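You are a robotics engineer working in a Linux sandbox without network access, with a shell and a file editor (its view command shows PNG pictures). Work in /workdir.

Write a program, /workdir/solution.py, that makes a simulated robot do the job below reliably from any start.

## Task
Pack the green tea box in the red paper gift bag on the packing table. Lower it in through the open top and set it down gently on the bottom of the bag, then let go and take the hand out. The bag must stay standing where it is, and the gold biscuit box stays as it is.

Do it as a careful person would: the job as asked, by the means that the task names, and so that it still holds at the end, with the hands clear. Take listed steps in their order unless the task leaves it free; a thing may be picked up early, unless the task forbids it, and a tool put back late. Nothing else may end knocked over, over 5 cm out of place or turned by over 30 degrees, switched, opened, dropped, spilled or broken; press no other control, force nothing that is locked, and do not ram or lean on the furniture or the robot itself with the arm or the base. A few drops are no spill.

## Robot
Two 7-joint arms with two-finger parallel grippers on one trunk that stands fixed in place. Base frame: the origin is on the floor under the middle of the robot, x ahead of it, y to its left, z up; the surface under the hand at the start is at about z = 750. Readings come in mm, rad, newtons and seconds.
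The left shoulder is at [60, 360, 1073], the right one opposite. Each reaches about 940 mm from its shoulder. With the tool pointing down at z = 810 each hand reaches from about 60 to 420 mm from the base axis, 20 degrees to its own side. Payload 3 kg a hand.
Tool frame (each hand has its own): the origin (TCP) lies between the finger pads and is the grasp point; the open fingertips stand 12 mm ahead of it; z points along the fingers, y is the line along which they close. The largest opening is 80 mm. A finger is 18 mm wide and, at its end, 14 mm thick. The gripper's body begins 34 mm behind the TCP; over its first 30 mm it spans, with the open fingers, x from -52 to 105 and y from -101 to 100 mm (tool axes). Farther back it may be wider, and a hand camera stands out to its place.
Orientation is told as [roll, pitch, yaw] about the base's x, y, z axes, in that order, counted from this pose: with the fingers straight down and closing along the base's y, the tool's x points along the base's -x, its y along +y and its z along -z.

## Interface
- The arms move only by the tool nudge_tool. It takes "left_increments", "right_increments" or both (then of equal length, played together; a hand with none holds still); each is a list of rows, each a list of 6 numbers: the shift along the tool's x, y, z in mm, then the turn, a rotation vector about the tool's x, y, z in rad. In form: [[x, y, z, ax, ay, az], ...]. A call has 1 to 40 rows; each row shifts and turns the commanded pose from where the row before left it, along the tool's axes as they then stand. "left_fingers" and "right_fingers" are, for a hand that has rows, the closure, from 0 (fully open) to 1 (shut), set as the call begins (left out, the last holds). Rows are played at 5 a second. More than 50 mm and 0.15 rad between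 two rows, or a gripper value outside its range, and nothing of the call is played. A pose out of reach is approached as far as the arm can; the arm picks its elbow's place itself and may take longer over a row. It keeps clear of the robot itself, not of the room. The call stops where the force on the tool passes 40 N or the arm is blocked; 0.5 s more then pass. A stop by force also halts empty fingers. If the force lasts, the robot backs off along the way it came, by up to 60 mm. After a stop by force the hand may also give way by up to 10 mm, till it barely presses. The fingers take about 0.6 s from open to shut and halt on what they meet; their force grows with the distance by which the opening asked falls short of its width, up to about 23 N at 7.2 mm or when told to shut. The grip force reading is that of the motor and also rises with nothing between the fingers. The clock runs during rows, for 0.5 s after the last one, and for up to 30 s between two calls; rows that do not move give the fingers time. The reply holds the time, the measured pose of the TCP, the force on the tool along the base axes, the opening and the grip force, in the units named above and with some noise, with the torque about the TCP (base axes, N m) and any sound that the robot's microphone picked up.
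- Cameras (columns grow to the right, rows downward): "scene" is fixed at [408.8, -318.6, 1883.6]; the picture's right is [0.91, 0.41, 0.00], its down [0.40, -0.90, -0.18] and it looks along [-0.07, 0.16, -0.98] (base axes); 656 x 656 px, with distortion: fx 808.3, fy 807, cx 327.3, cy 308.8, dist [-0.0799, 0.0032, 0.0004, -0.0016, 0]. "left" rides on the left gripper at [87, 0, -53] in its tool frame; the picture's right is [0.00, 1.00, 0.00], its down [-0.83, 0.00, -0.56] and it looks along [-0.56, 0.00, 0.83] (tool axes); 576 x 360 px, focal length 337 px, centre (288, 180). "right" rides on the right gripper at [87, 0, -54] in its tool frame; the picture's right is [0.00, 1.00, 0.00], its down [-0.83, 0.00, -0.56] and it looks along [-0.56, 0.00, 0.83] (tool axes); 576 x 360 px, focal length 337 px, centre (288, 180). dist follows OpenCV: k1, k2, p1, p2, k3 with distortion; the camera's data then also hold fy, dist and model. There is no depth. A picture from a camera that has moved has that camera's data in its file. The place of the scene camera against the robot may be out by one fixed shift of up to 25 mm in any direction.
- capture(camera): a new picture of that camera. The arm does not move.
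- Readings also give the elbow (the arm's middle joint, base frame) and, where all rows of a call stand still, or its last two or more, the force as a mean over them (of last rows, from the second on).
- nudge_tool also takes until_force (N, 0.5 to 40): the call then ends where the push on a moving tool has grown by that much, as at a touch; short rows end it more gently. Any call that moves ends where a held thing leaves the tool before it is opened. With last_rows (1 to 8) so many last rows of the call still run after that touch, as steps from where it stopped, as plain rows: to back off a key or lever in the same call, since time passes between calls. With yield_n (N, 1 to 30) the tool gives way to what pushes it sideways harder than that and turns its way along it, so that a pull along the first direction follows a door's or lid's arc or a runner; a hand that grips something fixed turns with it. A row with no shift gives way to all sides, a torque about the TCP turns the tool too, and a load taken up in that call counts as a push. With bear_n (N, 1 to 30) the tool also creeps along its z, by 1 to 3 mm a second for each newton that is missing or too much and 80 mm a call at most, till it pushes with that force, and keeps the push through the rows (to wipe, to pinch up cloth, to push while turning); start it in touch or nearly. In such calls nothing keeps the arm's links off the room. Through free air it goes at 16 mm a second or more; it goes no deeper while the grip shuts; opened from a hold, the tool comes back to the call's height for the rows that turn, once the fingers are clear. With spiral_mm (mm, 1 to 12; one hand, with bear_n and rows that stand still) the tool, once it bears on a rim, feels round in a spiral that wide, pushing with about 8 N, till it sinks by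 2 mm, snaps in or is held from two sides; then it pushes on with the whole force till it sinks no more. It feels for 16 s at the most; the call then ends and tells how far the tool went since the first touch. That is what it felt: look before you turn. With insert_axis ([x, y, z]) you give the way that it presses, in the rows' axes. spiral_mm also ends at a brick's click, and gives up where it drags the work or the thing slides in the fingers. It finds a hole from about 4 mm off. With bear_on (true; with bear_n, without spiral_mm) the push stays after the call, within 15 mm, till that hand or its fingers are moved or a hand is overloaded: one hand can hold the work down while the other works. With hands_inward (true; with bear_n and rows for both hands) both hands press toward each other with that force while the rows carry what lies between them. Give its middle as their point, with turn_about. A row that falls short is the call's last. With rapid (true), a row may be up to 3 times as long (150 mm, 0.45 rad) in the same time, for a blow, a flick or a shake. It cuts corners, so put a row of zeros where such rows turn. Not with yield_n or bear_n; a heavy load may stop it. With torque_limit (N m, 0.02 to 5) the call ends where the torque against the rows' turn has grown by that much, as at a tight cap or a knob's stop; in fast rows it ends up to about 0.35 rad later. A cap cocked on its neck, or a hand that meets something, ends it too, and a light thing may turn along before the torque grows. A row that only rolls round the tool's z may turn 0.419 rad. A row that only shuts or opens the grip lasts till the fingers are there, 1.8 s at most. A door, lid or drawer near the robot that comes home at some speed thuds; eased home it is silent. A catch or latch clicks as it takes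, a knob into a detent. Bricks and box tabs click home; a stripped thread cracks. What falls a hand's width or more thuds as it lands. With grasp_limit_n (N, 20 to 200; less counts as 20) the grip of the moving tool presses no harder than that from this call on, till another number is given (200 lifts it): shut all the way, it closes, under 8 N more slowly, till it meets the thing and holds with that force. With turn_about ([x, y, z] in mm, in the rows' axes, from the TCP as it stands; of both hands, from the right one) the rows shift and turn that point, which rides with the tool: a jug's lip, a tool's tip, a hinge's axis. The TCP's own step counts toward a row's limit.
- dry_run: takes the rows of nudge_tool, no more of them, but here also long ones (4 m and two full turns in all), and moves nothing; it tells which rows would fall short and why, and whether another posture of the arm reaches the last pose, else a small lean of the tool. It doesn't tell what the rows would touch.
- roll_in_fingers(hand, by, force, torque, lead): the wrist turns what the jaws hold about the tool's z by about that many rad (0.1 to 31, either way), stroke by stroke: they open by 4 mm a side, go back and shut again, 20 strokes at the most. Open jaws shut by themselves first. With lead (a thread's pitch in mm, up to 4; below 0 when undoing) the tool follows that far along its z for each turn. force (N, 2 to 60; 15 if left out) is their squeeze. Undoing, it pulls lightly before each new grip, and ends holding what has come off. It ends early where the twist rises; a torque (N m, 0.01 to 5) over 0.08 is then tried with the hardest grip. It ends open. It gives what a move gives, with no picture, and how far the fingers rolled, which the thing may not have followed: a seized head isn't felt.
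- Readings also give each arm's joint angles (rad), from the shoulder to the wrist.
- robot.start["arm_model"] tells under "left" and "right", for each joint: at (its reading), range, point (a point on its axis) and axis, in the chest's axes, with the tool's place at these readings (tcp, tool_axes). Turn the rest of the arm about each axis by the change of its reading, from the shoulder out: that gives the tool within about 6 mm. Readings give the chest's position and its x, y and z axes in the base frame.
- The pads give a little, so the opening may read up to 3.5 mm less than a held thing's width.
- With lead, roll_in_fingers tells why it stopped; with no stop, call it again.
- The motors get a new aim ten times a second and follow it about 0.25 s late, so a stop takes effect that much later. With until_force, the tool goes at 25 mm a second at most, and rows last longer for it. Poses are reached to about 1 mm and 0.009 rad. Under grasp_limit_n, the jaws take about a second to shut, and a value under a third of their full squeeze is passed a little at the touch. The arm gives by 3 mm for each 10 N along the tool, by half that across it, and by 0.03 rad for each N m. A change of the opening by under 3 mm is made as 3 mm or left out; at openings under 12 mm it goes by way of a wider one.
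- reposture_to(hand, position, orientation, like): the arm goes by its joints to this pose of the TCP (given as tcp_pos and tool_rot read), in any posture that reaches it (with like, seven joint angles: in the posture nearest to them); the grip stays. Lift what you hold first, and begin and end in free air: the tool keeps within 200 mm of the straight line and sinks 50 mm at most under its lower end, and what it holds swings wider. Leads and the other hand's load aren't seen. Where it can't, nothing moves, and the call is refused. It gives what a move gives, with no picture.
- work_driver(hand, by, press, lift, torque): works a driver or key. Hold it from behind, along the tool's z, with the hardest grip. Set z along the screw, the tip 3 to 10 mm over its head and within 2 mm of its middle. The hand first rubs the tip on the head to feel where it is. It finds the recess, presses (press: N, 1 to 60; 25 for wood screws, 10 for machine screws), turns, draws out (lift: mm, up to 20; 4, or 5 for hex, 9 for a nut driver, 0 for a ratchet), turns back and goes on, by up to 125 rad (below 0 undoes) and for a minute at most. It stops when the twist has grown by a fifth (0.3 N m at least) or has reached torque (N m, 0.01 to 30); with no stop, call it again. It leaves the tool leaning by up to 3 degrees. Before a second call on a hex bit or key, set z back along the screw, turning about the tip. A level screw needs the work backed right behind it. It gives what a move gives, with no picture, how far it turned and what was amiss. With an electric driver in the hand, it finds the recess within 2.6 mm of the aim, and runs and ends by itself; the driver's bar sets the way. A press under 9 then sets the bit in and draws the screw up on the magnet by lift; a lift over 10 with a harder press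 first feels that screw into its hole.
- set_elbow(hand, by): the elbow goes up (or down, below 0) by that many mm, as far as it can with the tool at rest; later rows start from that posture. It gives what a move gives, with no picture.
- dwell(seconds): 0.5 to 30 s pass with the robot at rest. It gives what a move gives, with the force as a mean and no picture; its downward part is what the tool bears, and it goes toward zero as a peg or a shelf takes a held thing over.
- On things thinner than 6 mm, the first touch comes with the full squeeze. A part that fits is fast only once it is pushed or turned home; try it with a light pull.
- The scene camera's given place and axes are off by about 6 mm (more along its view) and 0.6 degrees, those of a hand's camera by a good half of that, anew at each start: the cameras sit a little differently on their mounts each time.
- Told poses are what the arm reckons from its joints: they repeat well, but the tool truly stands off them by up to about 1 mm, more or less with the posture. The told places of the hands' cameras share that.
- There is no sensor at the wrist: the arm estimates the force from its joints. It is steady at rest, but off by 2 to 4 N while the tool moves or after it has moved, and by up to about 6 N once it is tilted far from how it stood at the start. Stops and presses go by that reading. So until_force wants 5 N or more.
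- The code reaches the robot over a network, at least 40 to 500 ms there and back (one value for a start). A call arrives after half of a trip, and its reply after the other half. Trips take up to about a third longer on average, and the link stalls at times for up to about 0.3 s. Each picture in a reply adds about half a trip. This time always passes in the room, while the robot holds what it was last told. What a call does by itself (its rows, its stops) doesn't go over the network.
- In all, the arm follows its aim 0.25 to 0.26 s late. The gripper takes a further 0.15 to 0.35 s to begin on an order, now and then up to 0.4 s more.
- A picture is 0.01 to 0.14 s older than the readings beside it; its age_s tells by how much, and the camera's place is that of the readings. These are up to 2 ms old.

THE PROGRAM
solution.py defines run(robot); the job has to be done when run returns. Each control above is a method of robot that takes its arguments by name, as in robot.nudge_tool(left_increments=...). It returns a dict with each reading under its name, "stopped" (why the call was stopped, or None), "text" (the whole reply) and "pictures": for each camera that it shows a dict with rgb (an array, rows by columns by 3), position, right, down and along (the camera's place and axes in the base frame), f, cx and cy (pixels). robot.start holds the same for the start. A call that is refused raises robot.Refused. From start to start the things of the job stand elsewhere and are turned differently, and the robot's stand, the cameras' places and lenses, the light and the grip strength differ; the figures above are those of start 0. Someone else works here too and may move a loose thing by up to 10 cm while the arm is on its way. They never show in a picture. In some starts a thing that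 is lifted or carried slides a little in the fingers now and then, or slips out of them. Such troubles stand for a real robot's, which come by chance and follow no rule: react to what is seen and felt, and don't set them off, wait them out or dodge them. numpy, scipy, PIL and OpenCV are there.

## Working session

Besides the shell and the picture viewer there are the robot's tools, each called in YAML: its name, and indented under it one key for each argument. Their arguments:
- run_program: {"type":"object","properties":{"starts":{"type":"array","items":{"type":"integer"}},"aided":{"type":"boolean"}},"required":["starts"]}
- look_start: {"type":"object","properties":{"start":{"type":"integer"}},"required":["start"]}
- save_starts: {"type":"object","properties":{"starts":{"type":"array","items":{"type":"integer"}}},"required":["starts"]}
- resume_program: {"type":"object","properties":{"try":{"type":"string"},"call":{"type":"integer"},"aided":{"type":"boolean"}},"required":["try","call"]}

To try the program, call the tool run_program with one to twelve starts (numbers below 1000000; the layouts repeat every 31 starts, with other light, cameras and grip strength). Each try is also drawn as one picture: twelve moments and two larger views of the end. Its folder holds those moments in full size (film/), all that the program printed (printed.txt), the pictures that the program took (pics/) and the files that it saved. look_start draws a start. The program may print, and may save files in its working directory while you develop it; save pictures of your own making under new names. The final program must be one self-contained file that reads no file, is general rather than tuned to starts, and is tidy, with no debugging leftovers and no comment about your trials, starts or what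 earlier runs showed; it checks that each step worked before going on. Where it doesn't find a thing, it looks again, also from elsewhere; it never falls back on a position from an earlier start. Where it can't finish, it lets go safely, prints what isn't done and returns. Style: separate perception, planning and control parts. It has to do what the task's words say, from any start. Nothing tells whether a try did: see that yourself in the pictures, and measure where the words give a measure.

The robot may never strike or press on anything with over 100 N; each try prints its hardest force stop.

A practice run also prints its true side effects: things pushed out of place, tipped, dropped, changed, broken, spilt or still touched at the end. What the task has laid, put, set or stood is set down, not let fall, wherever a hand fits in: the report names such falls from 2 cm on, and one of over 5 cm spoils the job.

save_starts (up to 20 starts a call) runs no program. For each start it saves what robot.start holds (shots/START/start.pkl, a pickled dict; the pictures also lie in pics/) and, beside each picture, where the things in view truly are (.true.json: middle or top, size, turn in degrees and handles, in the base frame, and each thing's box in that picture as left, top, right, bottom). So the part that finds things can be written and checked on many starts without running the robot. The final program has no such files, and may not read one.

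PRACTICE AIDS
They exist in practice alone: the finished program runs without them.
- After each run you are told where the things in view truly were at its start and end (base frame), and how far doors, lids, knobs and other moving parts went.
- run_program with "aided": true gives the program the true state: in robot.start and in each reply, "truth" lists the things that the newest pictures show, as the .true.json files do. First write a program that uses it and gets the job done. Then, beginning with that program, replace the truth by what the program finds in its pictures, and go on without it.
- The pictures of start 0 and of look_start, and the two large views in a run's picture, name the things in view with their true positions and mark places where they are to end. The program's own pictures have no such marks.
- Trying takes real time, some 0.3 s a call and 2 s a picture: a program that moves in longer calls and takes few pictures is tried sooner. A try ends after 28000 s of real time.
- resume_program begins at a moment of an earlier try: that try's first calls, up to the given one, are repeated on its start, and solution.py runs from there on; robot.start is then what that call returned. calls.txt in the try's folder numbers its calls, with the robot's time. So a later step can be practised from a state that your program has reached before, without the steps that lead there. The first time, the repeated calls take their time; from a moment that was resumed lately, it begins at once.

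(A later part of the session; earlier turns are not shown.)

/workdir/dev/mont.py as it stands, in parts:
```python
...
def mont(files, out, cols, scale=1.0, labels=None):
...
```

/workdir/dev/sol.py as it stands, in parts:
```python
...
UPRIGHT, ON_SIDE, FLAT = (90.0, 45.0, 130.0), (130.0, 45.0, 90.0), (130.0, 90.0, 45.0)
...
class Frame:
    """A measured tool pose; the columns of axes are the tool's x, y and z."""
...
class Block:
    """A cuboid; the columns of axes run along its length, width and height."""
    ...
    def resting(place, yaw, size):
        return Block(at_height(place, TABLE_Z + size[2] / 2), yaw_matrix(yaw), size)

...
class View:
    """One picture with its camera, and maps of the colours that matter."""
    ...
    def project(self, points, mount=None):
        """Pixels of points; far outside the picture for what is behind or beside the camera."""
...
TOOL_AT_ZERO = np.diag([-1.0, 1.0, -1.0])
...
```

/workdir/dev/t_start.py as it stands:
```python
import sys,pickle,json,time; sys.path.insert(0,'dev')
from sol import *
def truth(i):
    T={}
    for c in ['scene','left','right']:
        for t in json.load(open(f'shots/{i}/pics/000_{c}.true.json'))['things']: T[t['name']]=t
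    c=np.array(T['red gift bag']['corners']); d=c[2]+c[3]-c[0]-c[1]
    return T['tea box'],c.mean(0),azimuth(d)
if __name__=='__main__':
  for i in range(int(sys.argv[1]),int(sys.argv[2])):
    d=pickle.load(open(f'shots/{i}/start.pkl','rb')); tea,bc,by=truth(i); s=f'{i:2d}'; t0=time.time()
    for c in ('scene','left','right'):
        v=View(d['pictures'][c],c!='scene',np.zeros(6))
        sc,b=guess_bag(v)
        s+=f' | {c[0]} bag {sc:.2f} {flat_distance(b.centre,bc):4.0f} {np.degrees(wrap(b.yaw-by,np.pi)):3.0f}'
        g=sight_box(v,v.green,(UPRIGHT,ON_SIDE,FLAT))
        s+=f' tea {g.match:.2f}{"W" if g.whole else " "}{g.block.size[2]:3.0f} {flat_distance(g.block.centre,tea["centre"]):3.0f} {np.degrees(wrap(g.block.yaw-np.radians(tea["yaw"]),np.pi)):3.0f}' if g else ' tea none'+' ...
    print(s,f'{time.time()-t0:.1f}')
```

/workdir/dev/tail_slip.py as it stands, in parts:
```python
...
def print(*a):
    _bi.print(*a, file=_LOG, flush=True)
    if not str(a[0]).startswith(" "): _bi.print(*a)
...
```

```bash
cd /workdir; cat src/3_control.py src/4_job.py
```

```text
# ======================================================================================================
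# Control
# ======================================================================================================

ROWS_PER_CALL = 40
TOOL_AT_ZERO = np.diag([-1.0, 1.0, -1.0])
EMPTY_PACE, LOADED_PACE, CAREFUL_PACE, TOUCH_PACE = (40.0, 0.13), (25.0, 0.08), (5.0, 0.03), (1.5, 0.03)   # per row
GUARD_FORCE, TOUCH_FORCE = 10.0, 6.0


class Setback(Exception):
    """A step did not turn out as it should."""


class Body:
    """Moves the arms and keeps their readings."""

    def __init__(self, robot):
        self.robot, self.readings = robot, robot.start
        chest = Frame(np.array(robot.start["chest position"], float), np.array(robot.start["chest axes"], float).T)
        self.chains = {hand: Chain(hand, robot.start["arm_model"][hand], chest, self.tool(hand)) for hand in HANDS}
        self.loads = dict.fromkeys(HANDS)

    def tool(self, hand):
        axes = Rotation.from_euler("xyz", self.readings[f"{hand}_tool_rot"]).as_matrix() @ TOOL_AT_ZERO
        return Frame(np.array(self.readings[f"{hand}_tcp_pos"], float), axes)

    def pose(self, hand):
        return Pose.nearest(self.tool(hand))

    def opening(self, hand):
        return self.readings[f"{hand}_gripper_width"]

    def stance(self, hand):
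        joints = np.array(self.readings[f"{hand}_joint angles"], float)
        return Stance(self.chains[hand], self.pose(hand), joints, self.opening(hand), self.loads[hand])

    def picture(self, camera):
        return self.robot.capture(camera=camera)["pictures"][camera]

    def nudge(self, hand, rows, **options):
        """Play rows; gives the reason for a stop, or None."""
        try:
            self.readings = self.robot.nudge_tool(**{f"{hand}_increments": rows}, **options)
        except self.robot.Refused as refusal:
            raise Setback(f"a move was refused ({refusal})") from refusal
        if self.loads[hand] and not self.grips_box(hand):
            self.loads[hand] = None
            raise Setback("the box slipped out of the fingers")
        return self.readings["stopped"]

    def grips_box(self, hand):
        return abs(self.opening(hand) - UPRIGHT[1]) < 6.0

    def play(self, hand, waypoints, pace, **options):
        """Go along the waypoints; gives why the hand did not get to their end, or None."""
        poses = [self.pose(hand)]
        for waypoint in waypoints:
            poses += poses[-1].steps_to(waypoint, *pace)
        for first in range(1, len(poses), ROWS_PER_CALL):
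            part = [self.tool(hand)] + poses[first:first + ROWS_PER_CALL]
            rows = [[*map(float, (b.point - a.point) @ a.axes), *map(float, turn_vector(a.axes.T @ b.axes))]
                    for a, b in zip(part, part[1:])]
            stopped = self.nudge(hand, rows, **options)
            if stopped:
                return stopped
            tool = self.tool(hand)
            if np.linalg.norm(tool.point - part[-1].point) > 5 or np.linalg.norm(turn_vector(tool.axes.T @ part[-1].axes)) > 0.04:
                return "the arm fell short"
        return None

    def move(self, hand, waypoints, pace=None, **options):
        stopped = self.play(hand, waypoints, pace or (LOADED_PACE if self.loads[hand] else EMPTY_PACE), **options)
        if stopped:
            raise Setback(f"a move of the {hand} hand ended early ({stopped})")

    def feel_along(self, hand, waypoints):
        self.move(hand, waypoints, CAREFUL_PACE, until_force=GUARD_FORCE)

    def set_fingers(self, hand, opening):
        self.loads[hand] = None
        for _ in range(3):
            if abs(self.opening(hand) - opening) < 2.0:
                return
            self.nudge(hand, [[0.0] * 6] * 4, **{f"{hand}_fingers": 1 - opening / FULL_OPENING})
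        raise Setback("the fingers did not open")

    def take(self, hand, load):
        self.nudge(hand, [[0.0] * 6] * 5, **{f"{hand}_fingers": 1.0})
        if not self.grips_box(hand):
            raise Setback("the fingers did not close on the box")
        self.loads[hand] = load

    def touch_down(self, hand):
        """Lower the load until it stands on what lies at the table's height."""
        resting = resting_height(self.pose(hand), self.loads[hand])
        goal = self.pose(hand).raised_to(resting - 6)
        for _ in range(3):
            stopped = self.play(hand, [goal], TOUCH_PACE, until_force=TOUCH_FORCE)
            if self.tool(hand).point[2] < resting + 3:
                return
        raise Setback(f"the box did not come to stand ({stopped})")


# ======================================================================================================
# The job
# ======================================================================================================

ATTEMPTS = 10
SEARCH_PLACES = [np.array([x, y, TABLE_Z]) for x in (500.0, 800.0) for y in (0.0, 350.0, -350.0, 650.0)]


class Job:
    def __init__(self, robot):
        self.body, self.scene = Body(robot), Scene()
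        self.mounts = dict.fromkeys(("scene", *HANDS), np.zeros(6))
        self.uncalibrated = set(HANDS)
        self.hands = list(HANDS)        # in the order of preference
        self.close_views = []           # of the table, to find bare places in
        self.taken_from = None
        self.note_roughly([self.view(camera, picture) for camera, picture in robot.start["pictures"].items()])

    # ---- Looking ----

    def view(self, camera, picture=None):
        view = View(picture or self.body.picture(camera), camera in HANDS, self.mounts[camera])
        if camera in self.uncalibrated and self.body.opening(camera) > FULL_OPENING - 2:
            mount = fit_mount(view.mounted(np.zeros(6)), self.body.tool(camera), self.body.opening(camera))
            if mount is not None:
                self.mounts[camera] = view.mount = mount
                self.uncalibrated.remove(camera)
        if camera in HANDS and not self.body.loads[camera]:
            self.close_views = self.close_views[-7:] + [view]
        return view

    def note_roughly(self, views):
        """Fill in what is not known from the best of these pictures."""
        if not self.scene.bag:
            score, bag = max(map(guess_bag, views), key=lambda guess: guess[0])
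            self.scene.bag = bag if score > 0.22 else None
        if not self.scene.tea:
            self.scene.tea = best_box([sight_box(view, view.green, (UPRIGHT, ON_SIDE, FLAT)) for view in views], 0.45)
        if not self.scene.gold:
            self.scene.gold = best_box([sight_box(view, view.gold, (UPRIGHT,)) for view in views], 0.6)

    def look_at(self, target, headings, distance):
        """A picture from above, by the first hand that gets there; None if neither does."""
        for hand in self.hands:
            stance = self.body.stance(hand)
            near_first = sorted(headings, key=lambda heading: abs(wrap(heading - stance.pose.heading)))
            motion = plan_look(stance, target, near_first, distance, self.scene.everything)
            if motion:
                self.travel(motion)
                return self.view(hand)
        return None

    def search(self, name):
        """Look about until the bag or the tea box is known roughly."""
        if not getattr(self.scene, name):
            self.note_roughly([self.view(camera) for camera in ("scene", *HANDS)])
        for place in SEARCH_PLACES:
            if getattr(self.scene, name):
                return
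            view = self.look_at(place, (0.0, np.pi), 600.0)
            self.note_roughly([view] * bool(view) + [self.view("scene")])
        if not getattr(self.scene, name):
            raise Setback(f"the {name} was not found")

    def measure_bag(self):
        for _ in range(4):
            self.search("bag")
            guess = self.scene.bag
            self.choose_hands()
            view = self.look_at(guess.centre, (guess.yaw + np.pi / 2, guess.yaw - np.pi / 2), 310.0)
            if not view:
                raise Setback("the bag is out of reach")
            score, rough = guess_bag(view)
            fit = fit_rim(view, rough)
            if fit.match > 0.6 and fit.length > 600 and fit.ends > 60:
                self.scene.bag = fit.bag
                return
            self.scene.bag = rough if score > 0.22 else None
        raise Setback("the bag's rim could not be made out")

    def measure_boxes(self):
        for _ in range(4):
            self.search("tea")
            guess = self.scene.tea
            view = self.look_at(guess.centre + guess.size[2] / 2 * UP, guess.yaw + np.pi / 2 * np.arange(4), 400.0)
            if not view:
                raise Setback("the tea box is out of reach")
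            tea = sight_box(view, view.green, (UPRIGHT, ON_SIDE, FLAT))
            self.scene.tea = best_box([tea], 0.45)
            self.scene.gold = best_box([sight_box(view, view.gold, (UPRIGHT,))], 0.7) or self.scene.gold
            if tea and tea.whole and tea.match > 0.7 and flat_distance(tea.block.centre, guess.centre) < 50:
                return
        raise Setback("the tea box could not be made out")

    def choose_hands(self):
        """Prefer an arm that can pack, and of those the one nearer to its work."""
        able = [stance.chain.hand for stance in packers(map(self.body.stance, HANDS), self.scene)]
        things = [thing.centre for thing in (self.scene.bag, self.scene.tea) if thing]
        self.hands.sort(key=lambda hand: (hand not in able,
                                          max(flat_distance(self.body.chains[hand].shoulder, thing) for thing in things)))

    # ---- Moving ----

    def make_room(self, *motions):
        """Take the other arm out of the way of these motions, if it is in it."""
        hand = motions[0].end.chain.hand
        idle = self.body.stance(HANDS[1 - HANDS.index(hand)])
        swept = np.vstack([motion.spheres for motion in motions])
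        if gap_between(idle.spheres, swept) < 35.0:
            motion = plan_giving_way(idle, self.body.stance(hand), swept, self.scene.everything)
            if not motion:
                raise Setback("the other arm can't get out of the way")
            self.body.move(idle.chain.hand, motion.waypoints)

    def travel(self, motion):
        self.make_room(motion)
        self.body.move(motion.end.chain.hand, motion.waypoints)

    def pick_up(self, pick):
        """Take the tea box, checking on the way that it still stands where it did; gives the hand."""
        body, hand = self.body, pick.lift.end.chain.hand
        self.make_room(pick.approach, pick.descent, pick.lift)
        body.set_fingers(hand, pick.grip.opening)
        body.move(hand, pick.approach.waypoints)

        view = self.view(hand)
        seen = refit_box(view, view.green, self.scene.tea, (40, 20, 12, 8))
        if seen.match < 0.6 or displacement(seen.block, self.scene.tea, 45.0) > 10:
            raise Setback("the tea box has moved")
        pose = pick.grip.on(seen.block)
        body.feel_along(hand, [pose.backed(STAND_OFF - 10), pose])

        expected = seen.block.seen_from(body.tool(hand))
        between = sight_held_box(self.view(hand), body.tool(hand), expected)
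        if not between or np.linalg.norm(between.centre - expected.centre) > 7:
            raise Setback("the tea box is not between the fingers")
        body.take(hand, replace(between, centre=between.centre * [1, 0, 1]))
        self.taken_from, self.scene.tea = body.pose(hand), seen.block
        body.move(hand, pick.lift.waypoints[:1], (12.0, 0.05))
        body.move(hand, pick.lift.waypoints[1:])
        return hand

    def check_load(self, hand):
        """See how the box sits in the fingers now; gives the picture."""
        view = self.view(hand)
        load = sight_held_box(view, self.body.tool(hand), self.body.loads[hand])
        if not load:
            raise Setback("the box has shifted in the fingers")
        self.body.loads[hand] = load
        return view

    def put_down(self, hand, pose):
        """Stand the box on the table with the hand at that place, and draw the hand back."""
        body = self.body
        motion = plan_put(body.stance(hand), replace(pose, lean=level_lean(pose, body.loads[hand])), self.scene.bystanders)
        if not motion:
            raise Setback("there is no room to put the box down")
        self.travel(motion)
        self.check_load(hand)
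        body.touch_down(hand)
        self.scene.tea = as_resting(body.loads[hand].carried_by(body.tool(hand)))
        body.set_fingers(hand, 62.0)
        body.move(hand, [body.pose(hand).backed(STAND_OFF)], LOADED_PACE)

    def pack(self, hand):
        """Lower the held box to the bottom of the bag, let go and take the hand out."""
        body = self.body
        packing = plan_packing(body.stance(hand), self.scene)
        if not packing:
            raise Setback("the hand can't get into the bag from here")
        self.make_room(packing.carry, packing.descent)
        body.move(hand, packing.carry.waypoints)

        fit = fit_rim(self.check_load(hand), self.scene.bag, (20, 12, 6, 4))
        if fit.match < 0.6 or displacement(fit.bag, self.scene.bag, 100.0) > 10:
            raise Setback("the bag has moved")
        way_in = packing.entry.waypoints(self.scene.bag)
        lean = level_lean(way_in[-1], body.loads[hand])
        if abs(lean - PACKING_LEAN) > np.radians(6):
            raise Setback("the box has swung in the fingers")
        way_in = packing.entry.waypoints(self.scene.bag, lean)
        way_in.append(way_in[-1].raised_to(resting_height(way_in[-1], body.loads[hand]) + 10))
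        try:
            body.feel_along(hand, way_in)
            body.touch_down(hand)
            self.scene.tea = as_resting(body.loads[hand].carried_by(body.tool(hand)))
            body.set_fingers(hand, 56.0)
        finally:
            height = body.pose(hand).point[2]
            body.move(hand, [pose for pose in reversed(way_in) if pose.point[2] > height], (8.0, 0.03))

    def is_packed(self):
        """Look into the bag from above."""
        self.measure_bag()
        view = self.close_views[-1]
        tea = sight_box(view, view.green, (UPRIGHT, ON_SIDE, FLAT))
        return bool(tea) and self.scene.bag.block.distance(tea.block.centre) < 0

    # ---- The whole ----

    def attempt(self):
        """One pick: either into the bag, or to a place from where it can be packed."""
        self.measure_boxes()
        stances = [self.body.stance(hand) for hand in self.hands]
        able = packers(stances, self.scene)
        if not able:
            raise Setback("no arm reaches into the bag")
        pick = plan_packing_pick(able, self.scene)
        if pick:
            self.pack(self.pick_up(pick))
            return True
        move = plan_move(stances, able, self.scene, lambda points: bare_table(self.close_views, points))
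        if not move:
            raise Setback("there is no way to take the box")
        self.put_down(self.pick_up(move[0]), move[1])
        return False

    def free_hands(self):
        """Put down what is held and open the fingers."""
        for hand in HANDS:
            if self.body.loads[hand]:
                self.put_down(hand, self.taken_from)
            self.body.set_fingers(hand, max(self.body.opening(hand), 56.0))

    def run(self):
        trouble, look_again = None, True
        for _ in range(ATTEMPTS):
            try:
                self.free_hands()
                if look_again and self.is_packed():
                    return print("The tea box is in the bag.")
                look_again = self.attempt()
            except Setback as setback:
                trouble, look_again = setback, True
                print(f"Setback: {setback}.")
        print(f"Not done: the tea box is not packed; {trouble}.")


def run(robot):
    Job(robot).run()
```

```bash
cd /workdir; cat dev/tail.py dev/lg.sh dev/build.sh dev/t_plan.py dev/mont.py; ls runs/012_start2 runs/012_start2/*/ | head -80
```

```text
# ---------------- development tail ----------------
import pickle as _pickle, time as _time
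np.set_printoptions(suppress=True, linewidth=200, precision=1)
_PICS = []
import builtins as _bi
_LOG = open("log.txt", "w")
def print(*a):
    _bi.print(*a, file=_LOG, flush=True)
    if not str(a[0]).startswith(" "): _bi.print(*a)
def _truth(reply):
    t = reply.get("truth")
    if not t: return ""
    out = []
    for x in (t["things"] if isinstance(t, dict) else t):
        if x["name"] == "tea box": out.append(f"tea {x.get('centre')} y{x.get('yaw')} t{x.get('tilt')}")
        if x["name"] == "red gift bag": out.append(f"bag {np.mean(x['corners'], axis=0) if 'corners' in x else x.get('centre')} top {x.get('top_z')}")
    return " TRUE " + "; ".join(out)
_nudge = Body.nudge
def nudge(self, hand, rows, **o):
    try: return _nudge(self, hand, rows, **o)
    finally:
        r = self.readings; p = self.pose(hand)
        print(f"  t{r['time']:.0f} {hand[0]} {len(rows)}r {p.point} hd{np.degrees(wrap(p.heading)):.0f} ln{np.degrees(p.lean):.0f} w{r[hand+'_gripper_width']} F{r[hand+'_wrist_force']} q{np.round(r[hand+'_joint angles'],2).tolist()}", (r['stopped'] or '')[:110], ('TEXT ' + r['text'][:300].replace('\n', ' | ')) if any(k in r['text'] for k in ('short', 'reach', 'sound', 'heard', 'thud', 'block')) else '')
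Body.nudge = nudge
def picture(self, camera):
    r = self.robot.capture(camera=camera); p = dict(r["pictures"][camera])
    print(f"  pic{len(_PICS)} {camera}{_truth(r)}")
    _PICS.append(dict(p, cam=camera, state={k: v for k, v in self.readings.items() if k not in ('pictures', 'text', 'truth')}, truth=r.get("truth")))
    return p
Body.picture = picture
def _log(name, show):
    f = globals()[name]
    def g(*a, **k):
        r = f(*a, **k); print(f"    {name}:", show(r, *a)); return r
    globals()[name] = g
_b = lambda b: f"{b.centre} y{np.degrees(wrap(b.yaw, np.pi)):.1f}"
_log("fit_rim", lambda r, *a: f"{_b(r.bag)} m{r.match:.2f} len{r.length:.0f} ends{r.ends:.0f}")
_log("sight_box", lambda r, v, c, s: r and f"{'tea' if len(s) > 1 else 'gold'} {_b(r.block)} m{r.match:.2f} {r.whole}")
_log("sight_held_box", lambda r, v, t, e: r and f"d{r.centre - e.centre} swing{np.degrees(turn_vector(r.axes @ e.axes.T)[1]):.1f}")
_log("fit_mount", lambda r, *a: r if r is None else r[:3])
_log("plan_giving_way", lambda r, *a: r and r.end.pose.point)
_refit = refit_box
def refit_box(v, c, g, *a):
    r = _refit(v, c, g, *a)
    if a: print(f"    refit: {_b(r.block)} m{r.match:.2f}")
    return r
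_pack = Job.pack
def pack(self, hand):
    p = plan_packing(self.body.stance(hand), self.scene)
    if p: print(f"    entry side {p.entry.side} tw{np.degrees(p.entry.twist):.0f} ease{np.degrees(p.entry.ease):.0f} rim{p.rim_gap:.1f} q{np.round(p.descent.end.joints, 2).tolist()}")
    return _pack(self, hand)
Job.pack = pack
def run(robot):
    try: Job(robot).run()
    finally: _pickle.dump(_PICS, open("pics.pkl", "wb"))
#!/bin/bash
# compact log view
sed -e 's/ q\[[^]]*\]//' -e 's/; bag \[[^]]*\] top [0-9.]*//' -e 's/the force on the tool changed by as much as was asked.*/TOUCH/' runs/$1/log.txt | cut -c1-${2:-230} | grep -v 'fit_mount\|sight_box: None'
#!/bin/bash
cd /workdir; cat src/[0-9]_*.py > dev/sol.py; cp dev/sol.py solution.py
if [ -n "$1" ]; then cat dev/$1 >> solution.py; fi
import sys,pickle,json,time; sys.path.insert(0,'dev')
from sol import *
from t_start import truth
from lib0 import rot_of
np.set_printoptions(suppress=True,linewidth=200)
def load(i):
    d=pickle.load(open(f'shots/{i}/start.pkl','rb')); tea,bc,by=truth(i)
    best=None; st={}; views=[]
    for c in ('scene','left','right'):
        v=View(d['pictures'][c],c!='scene',np.zeros(6)); g=sight_box(v,v.gold,(UPRIGHT,)); views.append(v)
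        if g and (best is None or g.match>best.match): best=g
    for h in HANDS:
        F=Frame(np.array(d[h+'_tcp_pos']),rot_of(d[h+'_tool_rot']))
        ch=Chain(h,d['arm_model'][h],Frame(np.array(d['chest position']),np.array(d['chest axes']).T),F)
        st[h]=Stance(ch,Pose.nearest(F),np.array(d[h+'_joint angles']))
    if direction(by+np.pi/2)@bc<0: by+=np.pi
    return st,Scene(Bag(at_height(bc,RIM_Z),by),Block.resting(tea['centre'],np.radians(tea['yaw']),UPRIGHT),best.block),views
if __name__=='__main__':
  for i in range(int(sys.argv[1]),int(sys.argv[2])):
    st,sc,views=load(i); t=time.time()
    ps=packers(st.values(),sc); s=f'{i:2d} packers {[p.chain.hand for p in ps]}'
    pick=plan_packing_pick(ps,sc)
    if pick:
        pk=plan_packing(pick.lift.end,sc)
        s+=f' direct {pick.lift.end.chain.hand} hd {np.degrees(wrap(pick.grip.heading)):.0f} w{pick.grip.opening} gap {body_gap(pick.descent.stances,sc.bystanders):.0f} drift {flat_distance(pick.lift.end.pose.point,pick.descent.end.pose.point):.0f} side {pk.entry.side} tw {np.degrees(pk.entry.twist):.0f} ease {np.degrees(pk.entry.ease):.0f} rim {pk.rim_gap:.1f} q {np.round(pk.descent.end.joints,2)}'
    elif ps:
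        m=plan_move(ps+[x for x in st.values() if x not in ps],ps,sc,lambda p:bare_table(views,p))
        if m: s+=f' move {m[0].lift.end.chain.hand} hd {np.degrees(wrap(m[0].grip.heading)):.0f} lean {np.degrees(m[0].grip.lean):.0f} off {m[0].grip.offset} w{m[0].grip.opening} gap {body_gap(m[0].descent.stances,sc.bystanders):.0f} from {sc.tea.centre[:2]} to {np.round(m[1].point[:2])} hd {np.degrees(wrap(m[1].heading)):.0f}'
        else: s+=' NO MOVE'
    print(s,f'{time.time()-t:.1f}s',flush=True)
import sys, cv2, numpy as np
def mont(files, out, cols, scale=1.0, labels=None):
    ims=[]
    for i,f in enumerate(files):
        im=cv2.imread(f) if isinstance(f,str) else f
        im=cv2.resize(im,None,fx=scale,fy=scale,interpolation=cv2.INTER_AREA if scale<1 else cv2.INTER_CUBIC)
        if labels: cv2.putText(im,str(labels[i]),(4,18),0,0.6,(0,255,255),2)
        ims.append(im)
    h=max(i.shape[0] for i in ims); w=max(i.shape[1] for i in ims)
    rows=(len(ims)+cols-1)//cols
    M=np.zeros((rows*h,cols*w,3),np.uint8)
    for i,im in enumerate(ims):
        r,c=divmod(i,cols); M[r*h:r*h+im.shape[0],c*w:c*w+im.shape[1]]=im
    cv2.imwrite(out,M)
runs/012_start2:
calls.txt
film
film.png
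log.txt
pics
pics.pkl
printed.txt
solution.py

runs/012_start2/film/:
00_0s.png
01_18s.png
02_30s.png
03_50s.png
04_62s.png
05_74s.png
06_86s.png
07_102s.png
08_116s.png
09_145s.png
10_165s.png
11_180s.png

runs/012_start2/pics/:
000_left.json
000_left.png
000_right.json
000_right.png
000_scene.json
000_scene.png
002_right.json
002_right.png
006_right.json
006_right.png
012_right.json
012_right.png
014_right.json
014_right.png
022_right.json
022_right.png
028_right.json
028_right.png
033_right.json
033_right.png
035_right.json
035_right.png
042_right.json
042_right.png
045_right.json
045_right.png
049_right.json
049_right.png
052_right.json
052_right.png
060_right.json
060_right.png
062_right.json
062_right.png
066_right.json
066_right.png
069_right.json
069_right.png
071_right.json
071_right.png
074_right.json
074_right.png
076_right.json
076_right.png
079_right.json
079_right.png
081_right.json
081_right.png
084_right.json
084_right.png
086_right.json
086_right.png
089_right.json
089_right.png
091_right.json
```

View /workdir/start0/pics/000_scene.png

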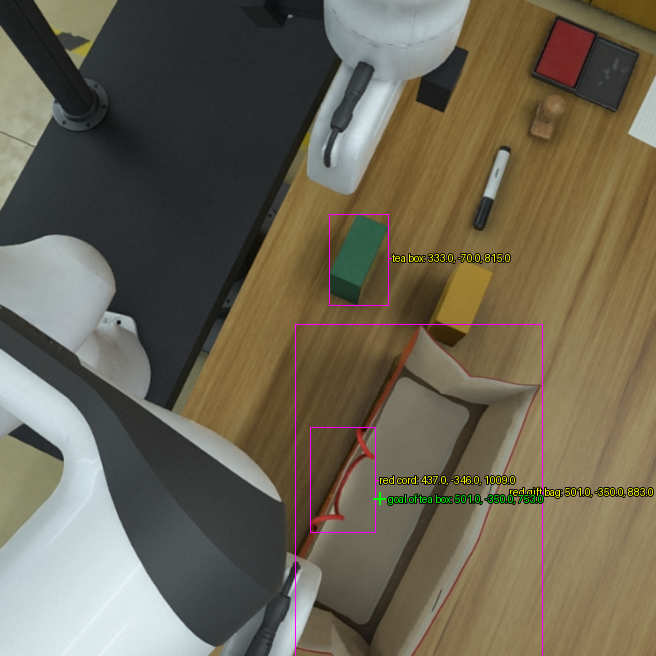

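```bash
cd /workdir; bash dev/lg.sh 012_start7 | head -60; echo ------; bash dev/lg.sh 012_start9 | head -90
```

```text
    sight_box: tea [371.8 319.  815. ] y89.8 m0.86 True
    sight_box: tea [379.7 334.3 815. ] y90.0 m0.99 False
    sight_box: tea [379.1 331.3 815. ] y89.6 m0.96 False
    sight_box: gold [518.  319.7 815. ] y89.1 m0.75 True
    sight_box: gold [419.6 117.6 815. ] y-71.0 m0.25 False
    sight_box: gold [527.6 327.8 815. ] y-89.8 m0.74 True
    plan_giving_way: [ 446.6 -257.5 1326. ]
  t6 r 14r [ 446.3 -257.8 1326. ] hd150 ln0 w80.0 F[-0.2, 0.8, -0.4]  
  t13 l 32r [ 450.7   48.8 1269.3] hd-2 ln-26 w80.0 F[1.9, 1.5, -0.6]  
  pic0 left TRUE tea [378.0, 330.0, 815.0] y-90.0 t0
    fit_rim: [ 498.9   51.6 1046. ] y86.8 m0.96 len945 ends250
    sight_box: tea [376. 330. 815.] y-89.5 m0.78 True
  t17 l 14r [ 316.8  319.3 1193.7] hd-0 ln-26 w80.0 F[-0.2, 0.7, -0.3]  
  pic1 left TRUE tea [378.0, 330.0, 815.0] y-90.0 t0
    sight_box: tea [375.3 331.2 815. ] y89.1 m0.85 True
    sight_box: gold [512.9 334.2 815. ] y89.0 m0.73 False
    plan_giving_way: [ 343.   529.9 1326. ]
  t21 l 14r [ 343.1  529.4 1326.2] hd40 ln0 w80.0 F[1.1, -1.1, 2.2]  
  t23 r 4r [ 446.5 -257.4 1325.9] hd150 ln0 w69.9 F[0.3, 0.4, -0.5]  
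  t28 r 23r [377.  328.5 950.7] hd-91 ln22 w69.9 F[-1.6, -1.6, -0.4]  
  pic2 right TRUE tea [378.0, 330.0, 815.0] y-90.0 t0
    refit: [377.1 330.6 815. ] y89.7 m1.00
  t33 r 19r [376.3 357.8 869.4] hd-90 ln22 w69.9 F[-0.8, 0.0, -0.5]  
  pic3 right TRUE tea [378.0, 330.0, 815.0] y-90.0 t0
    sight_held_box: None
Setback: the tea box is not between the fingers.
  t38 l 20r [ 443.8   53.8 1271.6] hd-3 ln-26 w80.0 F[2.7, 0.7, 1.6]  
  pic4 left TRUE tea [378.0, 330.0, 815.0] y-90.0 t0
    fit_rim: [ 498.6   51.5 1046. ] y86.9 m0.96 len945 ends255
    sight_box: tea [377.6 300.1 815. ] y20.1 m0.30 False
  t42 l 14r [ 320.2  332.8 1193.6] hd-1 ln-25 w80.0 F[1.8, 0.5, 0.9]  
  pic5 left TRUE tea [378.0, 330.0, 815.0] y-90.0 t0
  pic6 scene TRUE tea [378.0, 330.0, 815.0] y-90.0 t0
  pic7 left TRUE tea [378.0, 330.0, 815.0] y-90.0 t0
  pic8 right TRUE tea [378.0, 330.0, 815.0] y-90.0 t0
    sight_box: tea [391.1 313.6 772.5] y-57.1 m0.56 False
    plan_giving_way: None
Setback: the other arm can't get out of the way.
  t48 l 14r [ 445.2   54.4 1268.5] hd-3 ln-26 w80.0 F[1.5, -0.4, -0.7]  
  pic9 left TRUE tea [378.0, 330.0, 815.0] y-90.0 t0
    fit_rim: [ 498.8   51.5 1046. ] y86.9 m0.92 len890 ends210
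    sight_box: tea [377.5 299.4 815. ] y20.6 m0.31 False
    plan_giving_way: None
Setback: the other arm can't get out of the way.
  t51 l 8r [ 444.3   54.6 1270.7] hd-3 ln-26 w80.0 F[-0.8, 0.3, -0.3]  
  pic10 left TRUE tea [378.0, 330.0, 815.0] y-90.0 t0
    fit_rim: [ 498.8   51.4 1046. ] y86.8 m0.97 len955 ends260
    sight_box: tea [356.  291.5 815. ] y21.2 m0.32 False
    plan_giving_way: None
Setback: the other arm can't get out of the way.
  t55 l 8r [ 443.5   55.1 1270.1] hd-4 ln-26 w80.0 F[2.5, -1.2, -0.5]  
  pic11 left TRUE tea [378.0, 330.0, 815.0] y-90.0 t0
    fit_rim: [ 498.9   51.3 1046. ] y86.8 m0.96 len940 ends250
    sight_box: tea [387.7 313.3 815. ] y-82.9 m0.26 True
    plan_giving_way: None
Setback: the other arm can't get out of the way.
  t58 l 8r [ 443.    54.3 1269.5] hd-3 ln-26 w80.0 F[-0.6, 0.2, -0.8]  
  pic12 left TRUE tea [378.0, 330.0, 815.0] y-90.0 t0
    fit_rim: [ 498.8   51.4 1046. ] y86.9 m0.95 len935 ends240
    sight_box: tea [380.2 300.6 815. ] y25.2 m0.28 False
------
    sight_box: tea [635.2 145.1 815. ] y-46.1 m0.81 True
    sight_box: tea [637.1 137.2 815. ] y-44.5 m0.84 True
    sight_box: gold [ 491.3 -198.2  815. ] y8.1 m0.42 True
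    sight_box: gold [658.  -15.7 815. ] y-30.0 m0.38 False
    sight_box: gold [645.7 -55.6 815. ] y-89.3 m0.83 True
  t4 r 8r [ 554.9 -393.3 1269. ] hd178 ln-26 w79.9 F[-1.7, 0.0, -0.5]  
  pic0 right TRUE tea [638.0, 140.0, 815.0] y-45.0 t0
    fit_rim: [ 500.6 -398.3 1046. ] y86.8 m0.90 len900 ends190
    plan_giving_way: [ 373.8  257.4 1326. ]
  t9 l 14r [ 372.8  257.3 1325.4] hd-160 ln-0 w79.9 F[0.8, -0.9, 0.6]  
  t17 r 38r [ 599.8   98.1 1194.4] hd45 ln-26 w79.9 F[-1.3, -1.8, 1.0]  
  pic1 right TRUE tea [638.0, 140.0, 815.0] y-45.0 t0
    sight_box: tea [637.8 138.4 815. ] y-45.3 m0.93 True
    sight_box: gold [649.2 -58.8 815. ] y88.4 m0.87 False
    plan_giving_way: [ 465.8 -122.7 1326. ]
  t25 r 14r [ 466.4 -123.4 1327.4] hd36 ln-0 w79.9 F[0.6, -1.6, 1.3]  
  t27 l 4r [ 373.3  257.  1326.4] hd-160 ln-0 w69.9 F[0.7, -0.5, 0.8]  
  t31 l 17r [637.8 138.4 950. ] hd135 ln-0 w69.9 F[0.3, 0.0, 1.4]  
  pic2 left TRUE tea [638.0, 140.0, 815.0] y-45.0 t0
    refit: [638.7 137.7 815. ] y-45.3 m0.99
  t36 l 17r [638.6 138.5 865.8] hd135 ln0 w69.9 F[-0.2, -0.8, 1.7]  
  pic3 left TRUE tea [638.0, 140.0, 815.0] y-45.0 t0
    sight_held_box: d[-0.4  0.1  1.9] swing0.5
  t38 l 5r [639.1 138.1 866.3] hd135 ln0 w44.0 F[0.1, -0.1, 1.6]  
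  t40 l 5r [638.  138.6 925. ] hd135 ln0 w44.0 F[-0.1, -0.6, -2.3]  
  t43 l 12r [ 637.6  137.9 1207.2] hd135 ln0 w44.0 F[-0.4, -0.4, -1.7]  
  t48 l 21r [549.6 126.4 883.4] hd135 ln1 w44.0 F[0.1, -0.1, -0.5]  
  pic4 left TRUE tea [548.0, 128.0, 832.0] y-45.0 t1
    sight_held_box: d[ 0.2 -0.7  1.3] swing0.2
  t52 l 14r [549.5 126.  866.6] hd135 ln0 w44.0 F[0.5, -0.7, 0.9] stopped in row 14 (left hand): TOUCH
  t54 l 4r [549.5 126.1 866.7] hd135 ln0 w62.2 F[0.8, -0.5, 1.4]  
  t56 l 4r [548.5 126.7 951.2] hd135 ln1 w62.2 F[0.0, 0.4, 0.8]  
    plan_giving_way: [ 528.   314.7 1326. ]
  t60 l 17r [ 527.9  314.5 1325.8] hd155 ln-0 w62.2 F[0.8, -1.2, 0.4]  
  t63 r 14r [ 510.3   86.6 1193. ] hd44 ln-25 w79.9 F[-0.6, -2.0, 1.6]  
  pic5 right TRUE tea [548.0, 127.0, 815.0] y-45.0 t0
    sight_box: tea [548.4 125.5 815. ] y-44.8 m0.94 True
    sight_box: gold [648.1 -55.  815. ] y-89.4 m0.79 True
  t66 r 4r [ 510.4   86.3 1193.3] hd45 ln-26 w69.9 F[-0.5, -1.9, 1.1]  
  t72 r 23r [551.1 121.9 949.9] hd-45 ln22 w69.9 F[-1.8, -1.6, 0.9]  
  pic6 right TRUE tea [548.0, 127.0, 815.0] y-45.0 t0
    refit: [547.9 125.3 815. ] y-45.1 m0.99
  t77 r 19r [529.3 145.1 870.7] hd-45 ln22 w69.9 F[1.6, 0.4, -0.7]  
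  pic7 right TRUE tea [548.0, 127.0, 815.0] y-45.0 t0
    sight_held_box: None
Setback: the tea box is not between the fingers.
  t83 r 25r [ 444.2 -394.8 1269.9] hd-3 ln-26 w69.9 F[1.2, -1.7, -1.4]  
  pic8 right TRUE tea [548.0, 127.0, 815.0] y-45.0 t0
    fit_rim: [ 500.5 -402.5 1046. ] y86.8 m0.95 len955 ends245
    plan_giving_way: [ 515.4  477.  1326. ]
  t86 l 8r [ 514.7  477.8 1325.6] hd175 ln-0 w62.2 F[0.3, 0.1, -0.3]  
  t91 r 20r [ 509.3  164.3 1193.9] hd-45 ln-26 w69.9 F[0.5, -1.2, -0.6]  
  pic9 right TRUE tea [548.0, 127.0, 815.0] y-45.0 t0
    sight_box: tea [545.9 125.5 815. ] y-45.4 m0.94 True
    sight_box: gold [699.5 455.1 815. ] y-10.0 m0.40 False
  t96 r 17r [547.  123.6 950.4] hd-45 ln22 w69.9 F[-0.7, -0.4, 2.8]  
  pic10 right TRUE tea [548.0, 127.0, 815.0] y-45.0 t0
    refit: [547.8 125.  815. ] y-45.2 m0.94
  t101 r 18r [529.  145.3 870.3] hd-46 ln22 w69.9 F[-0.3, -0.5, 1.8]  
  pic11 right TRUE tea [548.0, 127.0, 815.0] y-45.0 t0
    sight_held_box: None
Setback: the tea box is not between the fingers.
  t108 r 25r [ 449.1 -400.  1270.7] hd-3 ln-25 w69.9 F[0.4, -0.6, -0.9]  
  pic12 right TRUE tea [548.0, 127.0, 815.0] y-45.0 t0
    fit_rim: [ 500.3 -402.5 1046. ] y86.8 m0.98 len980 ends270
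  t114 r 20r [ 508.6  164.3 1192.5] hd-45 ln-26 w69.9 F[-1.4, -1.3, 0.5]  
  pic13 right TRUE tea [548.0, 127.0, 815.0] y-45.0 t0
    sight_box: tea [545.7 125.9 815. ] y-45.2 m0.95 True
    sight_box: gold [704.  455.1 815. ] y-10.0 m0.40 False
  t119 r 17r [548.8 123.6 951.5] hd-45 ln22 w69.9 F[-2.3, -0.1, 0.6]  
  pic14 right TRUE tea [548.0, 127.0, 815.0] y-45.0 t0
    refit: [546.8 126.  815. ] y-45.1 m1.00
  t124 r 19r [526.6 145.3 869.1] hd-45 ln22 w69.9 F[-0.6, -2.3, 0.3]  
  pic15 right TRUE tea [548.0, 127.0, 815.0] y-45.0 t0
    sight_held_box: None
Setback: the tea box is not between the fingers.
  t130 r 25r [ 442.6 -398.9 1270.5] hd-3 ln-26 w69.9 F[1.2, 0.1, 0.2]  
  pic16 right TRUE tea [548.0, 127.0, 815.0] y-45.0 t0
    fit_rim: [ 500.3 -402.9 1046. ] y86.8 m0.98 len985 ends275
  t136 r 20r [ 508.2  165.5 1191.7] hd-45 ln-26 w69.9 F[-1.7, -0.9, -2.0]  
  pic17 right TRUE tea [548.0, 127.0, 815.0] y-45.0 t0
    sight_box: tea [546.3 125.6 815. ] y-45.0 m0.95 True
    sight_box: gold [701.2 453.7 815. ] y-10.0 m0.41 False
  t141 r 17r [550.2 123.  950.9] hd-45 ln22 w69.9 F[-1.1, -3.3, 2.3]  
  pic18 right TRUE tea [548.0, 127.0, 815.0] y-45.0 t0
    refit: [546.4 126.1 815. ] y-45.1 m1.00
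  t146 r 19r [526.2 145.  870.3] hd-45 ln22 w69.9 F[-1.6, -1.4, 1.5]  
  pic19 right TRUE tea [548.0, 127.0, 815.0] y-45.0 t0
    sight_held_box: None
Setback: the tea box is not between the fingers.
```

```bash
cd /workdir; bash dev/lg.sh 012_start12 | head -30; echo -----; bash dev/lg.sh 012_start2 | head -75; cat dev/lay.py
```

```text
    sight_box: tea [462.5 -86.1 815. ] y85.4 m0.76 True
    sight_box: tea [470.  -75.4 795. ] y70.8 m0.36 True
    sight_box: tea [468.4 -90.5 815. ] y85.2 m0.97 False
    sight_box: gold [528.7 -68.1 815. ] y-89.7 m0.74 True
    sight_box: gold [ 409.7 -373.9  815. ] y88.2 m0.33 True
    sight_box: gold [535.  -72.7 815. ] y90.0 m0.82 True
  t5 r 8r [ 549.2 -351.7 1268.3] hd178 ln-26 w80.1 F[0.2, -1.4, -2.5]  
  pic0 right TRUE tea [470.0, -90.0, 815.0] y-94.0 t0
    fit_rim: [ 499.1 -349.8 1046. ] y86.7 m0.99 len960 ends250
    sight_box: tea [470.8 -54.6 815. ] y-18.2 m0.19 True
    plan_giving_way: [ 395.8  142.4 1326. ]
  t8 l 8r [ 395.7  141.6 1326.2] hd-170 ln-0 w80.1 F[-0.4, -0.4, 0.6]  
  t11 r 14r [ 517.6  -90.8 1192.6] hd175 ln-26 w80.1 F[0.2, -0.6, -1.0]  
  pic1 right TRUE tea [470.0, -90.0, 815.0] y-94.0 t0
    sight_box: tea [468.3 -89.8 815. ] y85.6 m0.94 True
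    sight_box: gold [533.7 -71.9 815. ] y89.7 m0.79 True
Setback: there is no way to take the box.
  t16 r 14r [ 553.2 -354.4 1268.9] hd176 ln-26 w80.1 F[0.2, 0.3, -0.3]  
  pic2 right TRUE tea [470.0, -90.0, 815.0] y-94.0 t0
    fit_rim: [ 499.  -349.7 1046. ] y86.7 m0.99 len965 ends255
    sight_box: tea [470.  -54.9 815. ] y-18.3 m0.20 True
  t20 r 14r [ 523.2  -93.5 1193.6] hd176 ln-26 w80.1 F[0.2, -0.1, -2.0]  
  pic3 right TRUE tea [470.0, -90.0, 815.0] y-94.0 t0
    sight_box: tea [468.5 -90.2 815. ] y85.5 m0.91 True
    sight_box: gold [534.1 -71.8 815. ] y89.7 m0.77 True
Setback: there is no way to take the box.
  t24 r 14r [ 552.7 -353.5 1269.7] hd176 ln-25 w80.1 F[0.4, 0.2, -0.4]  
  pic4 right TRUE tea [470.0, -90.0, 815.0] y-94.0 t0
    fit_rim: [ 499.1 -349.6 1046. ] y86.7 m0.98 len960 ends255
    sight_box: tea [470.2 -55.5 815. ] y-18.6 m0.20 True
-----
    sight_box: tea [ 488.4 -163.1  815. ] y-74.8 m0.64 True
    sight_box: tea [ 452.1 -141.9  795. ] y58.2 m0.34 True
    sight_box: tea [ 477.4 -169.9  815. ] y-74.8 m0.88 True
    sight_box: gold [ 658.6 -198.7  815. ] y89.4 m0.64 True
    sight_box: gold [ 424.  -309.3  815. ] y87.1 m0.27 True
    sight_box: gold [ 645.6 -204.5  815. ] y-87.8 m0.77 True
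  t5 r 8r [ 555.8 -406.  1269.8] hd178 ln-26 w79.9 F[-1.1, -0.9, 1.4]  
  pic0 right TRUE tea [479.0, -167.0, 815.0] y-75.0 t0
    fit_rim: [ 500.3 -400.  1046. ] y86.7 m0.94 len920 ends210
    plan_giving_way: [ 273.8   22.1 1326. ]
  t8 l 8r [ 273.8   22.3 1326.2] hd-180 ln-0 w79.9 F[0.8, -0.9, 0.5]  
  t12 r 14r [ 530.3 -155.6 1194.2] hd-165 ln-26 w79.9 F[-0.5, 0.1, 0.0]  
  pic1 right TRUE tea [479.0, -167.0, 815.0] y-75.0 t0
    sight_box: tea [ 478.7 -168.7  815. ] y-75.2 m0.94 True
    sight_box: gold [ 635.8 -204.9  815. ] y-88.3 m0.67 False
    plan_giving_way: [ 374.3  260.  1326. ]
  t18 l 14r [ 374.   260.1 1325.9] hd-140 ln0 w79.9 F[1.5, -0.8, -0.7]  
  t20 r 4r [ 531.3 -155.8 1194.2] hd-165 ln-26 w54.1 F[-1.3, -0.1, 0.0]  
  t25 r 24r [ 462.1 -105.   924.9] hd-75 ln-50 w54.1 F[0.2, 0.8, -2.5]  
  pic2 right TRUE tea [479.0, -167.0, 815.0] y-75.0 t0
    refit: [ 480.2 -166.   815. ] y-75.3 m0.95
  t30 r 18r [ 481.1 -166.4  871. ] hd-75 ln-50 w54.1 F[1.9, 1.2, -1.6]  
  pic3 right TRUE tea [479.0, -167.0, 815.0] y-75.0 t0
    sight_held_box: d[-1.5  0.2 -0.5] swing-1.5
  t33 r 5r [ 481.1 -166.   871.3] hd-75 ln-50 w44.6 F[1.3, 1.1, -1.1]  
  t35 r 6r [ 472.2 -144.3  930.2] hd-75 ln-50 w44.6 F[0.9, -1.8, -4.8]  
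  t38 r 12r [ 471.7 -144.5 1212.3] hd-76 ln-50 w44.2 F[0.6, 0.5, -6.0]  
  t44 r 27r [474.5 -74.6 887.4] hd-30 ln-51 w44.2 F[0.5, 1.2, -3.7]  
  pic4 right TRUE tea [476.0, -76.0, 831.0] y-30.0 t1
    sight_held_box: d[-0.7 -0.9  2.9] swing-0.4
  t48 r 13r [474.7 -74.7 872.4] hd-30 ln-51 w44.2 F[-0.5, 1.2, -1.7] stopped in row 13 (right hand): TOUCH
  t50 r 4r [474.8 -74.8 872.4] hd-30 ln-51 w62.0 F[-0.9, 1.7, -1.7]  
  t52 r 4r [417.2 -41.8 925. ] hd-30 ln-51 w62.0 F[1.9, 1.2, -3.2]  
  t55 r 12r [ 427.3  -47.3 1193.7] hd-30 ln-26 w62.0 F[0.1, 0.7, -1.7]  
  pic5 right TRUE tea [477.0, -76.0, 815.0] y-30.0 t0
    sight_box: tea [479.4 -75.1 815. ] y-30.3 m0.92 True
    sight_box: gold [543.8 342.7 815. ] y-10.0 m0.50 False
  t58 r 4r [ 426.8  -47.  1193.9] hd-30 ln-26 w70.3 F[0.0, 0.6, -2.4]  
  t62 r 17r [482.4 -77.3 949.2] hd-30 ln22 w70.3 F[-0.6, -0.6, 1.7]  
  pic6 right TRUE tea [477.0, -76.0, 815.0] y-30.0 t0
    refit: [480.6 -76.6 815. ] y-30.1 m0.86
  t67 r 18r [456.6 -62.2 871.6] hd-30 ln22 w70.3 F[-1.8, -1.1, 0.8]  
  pic7 right TRUE tea [477.0, -76.0, 815.0] y-30.0 t0
    sight_held_box: d[-3.5  0.2  2.2] swing0.3
  t70 r 5r [456.7 -62.5 871.7] hd-30 ln22 w44.2 F[-2.2, -1.5, 0.8]  
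  t72 r 5r [455.3 -61.3 930.6] hd-31 ln22 w26.7 F[-0.2, 0.4, -0.3] stopped in row 5 (right hand): the held thing left the tool; the commanded pose is now the measured one 
Setback: the box slipped out of the fingers.
  t74 r 4r [455.3 -61.4 930.6] hd-31 ln22 w56.4 F[-0.3, 0.4, -0.7]  
  t79 r 18r [ 445.1 -397.4 1269.2] hd-3 ln-26 w56.4 F[1.3, 1.6, 0.9]  
  pic8 right TRUE tea [465.0, -60.0, 815.0] y-26.0 t0
    fit_rim: [ 503.5 -397.6 1046. ] y86.7 m0.97 len930 ends220
    sight_box: tea [466.4 -60.3 815. ] y-26.3 m0.80 True
  t84 r 14r [ 432.3  -48.9 1194.1] hd-30 ln-26 w56.4 F[0.4, 0.4, -0.4]  
  pic9 right TRUE tea [465.0, -60.0, 815.0] y-26.0 t0
    sight_box: tea [467.3 -59.4 815. ] y-25.9 m0.95 True
    sight_box: gold [544.4 341.5 815. ] y-10.0 m0.50 False
  t86 r 4r [ 432.3  -48.9 1194.1] hd-30 ln-26 w70.6 F[0.4, 0.2, -0.3]  
  t91 r 17r [470.2 -60.4 949.3] hd-26 ln22 w70.6 F[-2.2, 0.0, 1.4]  
  pic10 right TRUE tea [465.0, -60.0, 815.0] y-26.0 t0
    refit: [468.3 -60.4 815. ] y-26.2 m0.88
  t96 r 18r [443.3 -47.2 870.7] hd-26 ln22 w70.6 F[-1.1, -1.5, 1.2]  
  pic11 right TRUE tea [465.0, -60.0, 815.0] y-26.0 t0
    sight_held_box: d[-3.2  0.3  2. ] swing0.4
  t98 r 5r [443.4 -47.4 871.1] hd-27 ln22 w44.6 F[-0.8, -1.1, 0.9]  
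  t100 r 5r [441.3 -47.4 930.5] hd-26 ln22 w44.6 F[-2.5, -0.1, -2.6]  
  t102 r 12r [ 441.7  -48.  1121. ] hd-26 ln22 w31.4 F[-0.2, -0.6, 0.7] stopped in row 9 (right hand): the held thing left the tool; the commanded pose is now the measured one TEXT time: 102.4 | left_tcp_pos: [374.1, 259.9, 1325.9
Setback: the box slipped out of the fingers.
  t105 r 4r [ 441.8  -48.3 1121.1] hd-26 ln22 w56.4 F[-1.5, 0.5, 0.4]  
  t109 r 14r [ 447.5 -393.9 1269.9] hd-3 ln-26 w56.4 F[1.1, 0.9, -1.0]  
  pic12 right TRUE tea [430.0, 85.0, 772.0] y39.0 t90
    fit_rim: [ 503.2 -398.2 1046. ] y86.7 m0.95 len955 ends245
    sight_box: tea [434.1  92.  772.5] y-52.2 m0.98 False
  t113 r 14r [ 417.9  -35.7 1193.8] hd-26 ln-25 w56.4 F[0.4, 0.5, -1.2]  
  pic13 right TRUE tea [430.0, 85.0, 772.0] y39.0 t90
    sight_box: tea [433.6  87.2 772.5] y-51.9 m0.96 True
import sys,pickle,json,time; sys.path.insert(0,'dev')
from sol import *
from t_start import truth
from lib0 import rot_of
np.set_printoptions(suppress=True,linewidth=200)
for i in range(31):
    d=pickle.load(open(f'shots/{i}/start.pkl','rb')); tea,bc,by=truth(i)
    best=None
    for c in ('scene','left','right'):
        v=View(d['pictures'][c],c!='scene',np.zeros(6)); g=sight_box(v,v.gold,(UPRIGHT,))
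        if g and (best is None or g.match>best[0].match): best=(g,c)
    gs=f"{np.round(best[0].block.centre[:2])} {np.degrees(wrap(best[0].block.yaw,np.pi)):4.0f} m{best[0].match:.2f}{best[1][0]} d{flat_distance(best[0].block.centre,tea['centre']):.0f}" if best else None
    hs=' '.join(f"{h[0]}{np.round(d[h+'_tcp_pos'])} {np.degrees(Pose.nearest(0,rot_of(d[h+'_tool_rot'])).heading):.0f}" for h in HANDS)
    print(i,'bag',np.round(bc[:2]),f'{np.degrees(wrap(by,np.pi)):.0f}','tea',tea['centre'][:2],tea['yaw'],'gold',gs,hs)
print(d.keys()); print(json.dumps(d['arm_model']['right']))
```

```bash
cd /workdir; cat > dev/ovh.py <<'E'
import sys,pickle; sys.path.insert(0,'dev')
from sol import *
from mont import mont
def load(run): return pickle.load(open(f'runs/{run}/pics.pkl','rb'))
def tool_of(p,h=None):
    h=h or p['cam']; s=p['state']
    return Frame(np.array(s[h+'_tcp_pos']),Rotation.from_euler('xyz',s[h+'_tool_rot']).as_matrix()@TOOL_AT_ZERO)
def true_tea(p):
    t=p['truth']; t=t['things'] if isinstance(t,dict) else t
    return [x for x in t if x['name']=='tea box'][0]
def draw(im,v,b,col):
    px=v.project(b.corners)
    for a in range(8):
        for s in (1,2,4):
            if not a&s: cv2.line(im,tuple(np.round(px[a]*8).astype(int)),tuple(np.round(px[a+s]*8).astype(int)),col,1,cv2.LINE_AA,3)
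if __name__=='__main__':
    ims=[]
    for a in sys.argv[1:]:
        run,k=a.split(':'); p=load(run)[int(k)]; v=View(p,p['cam']!='scene',np.zeros(6))
        im=np.ascontiguousarray(p['rgb'][...,::-1])
        try:
            t=true_tea(p); draw(im,v,Block.resting(t['centre'],np.radians(t['yaw']),UPRIGHT),(255,0,255))
        except Exception as e: print(e)
        ims.append(im)
    mont(ims,'dev/m.png',2,labels=sys.argv[1:])
E
bash dev/build.sh; python3 dev/ovh.py 012_start7:3 012_start9:7 012_start2:7 012_start2:11 012_start7:2 012_start9:6
```

```text
(no output)
```

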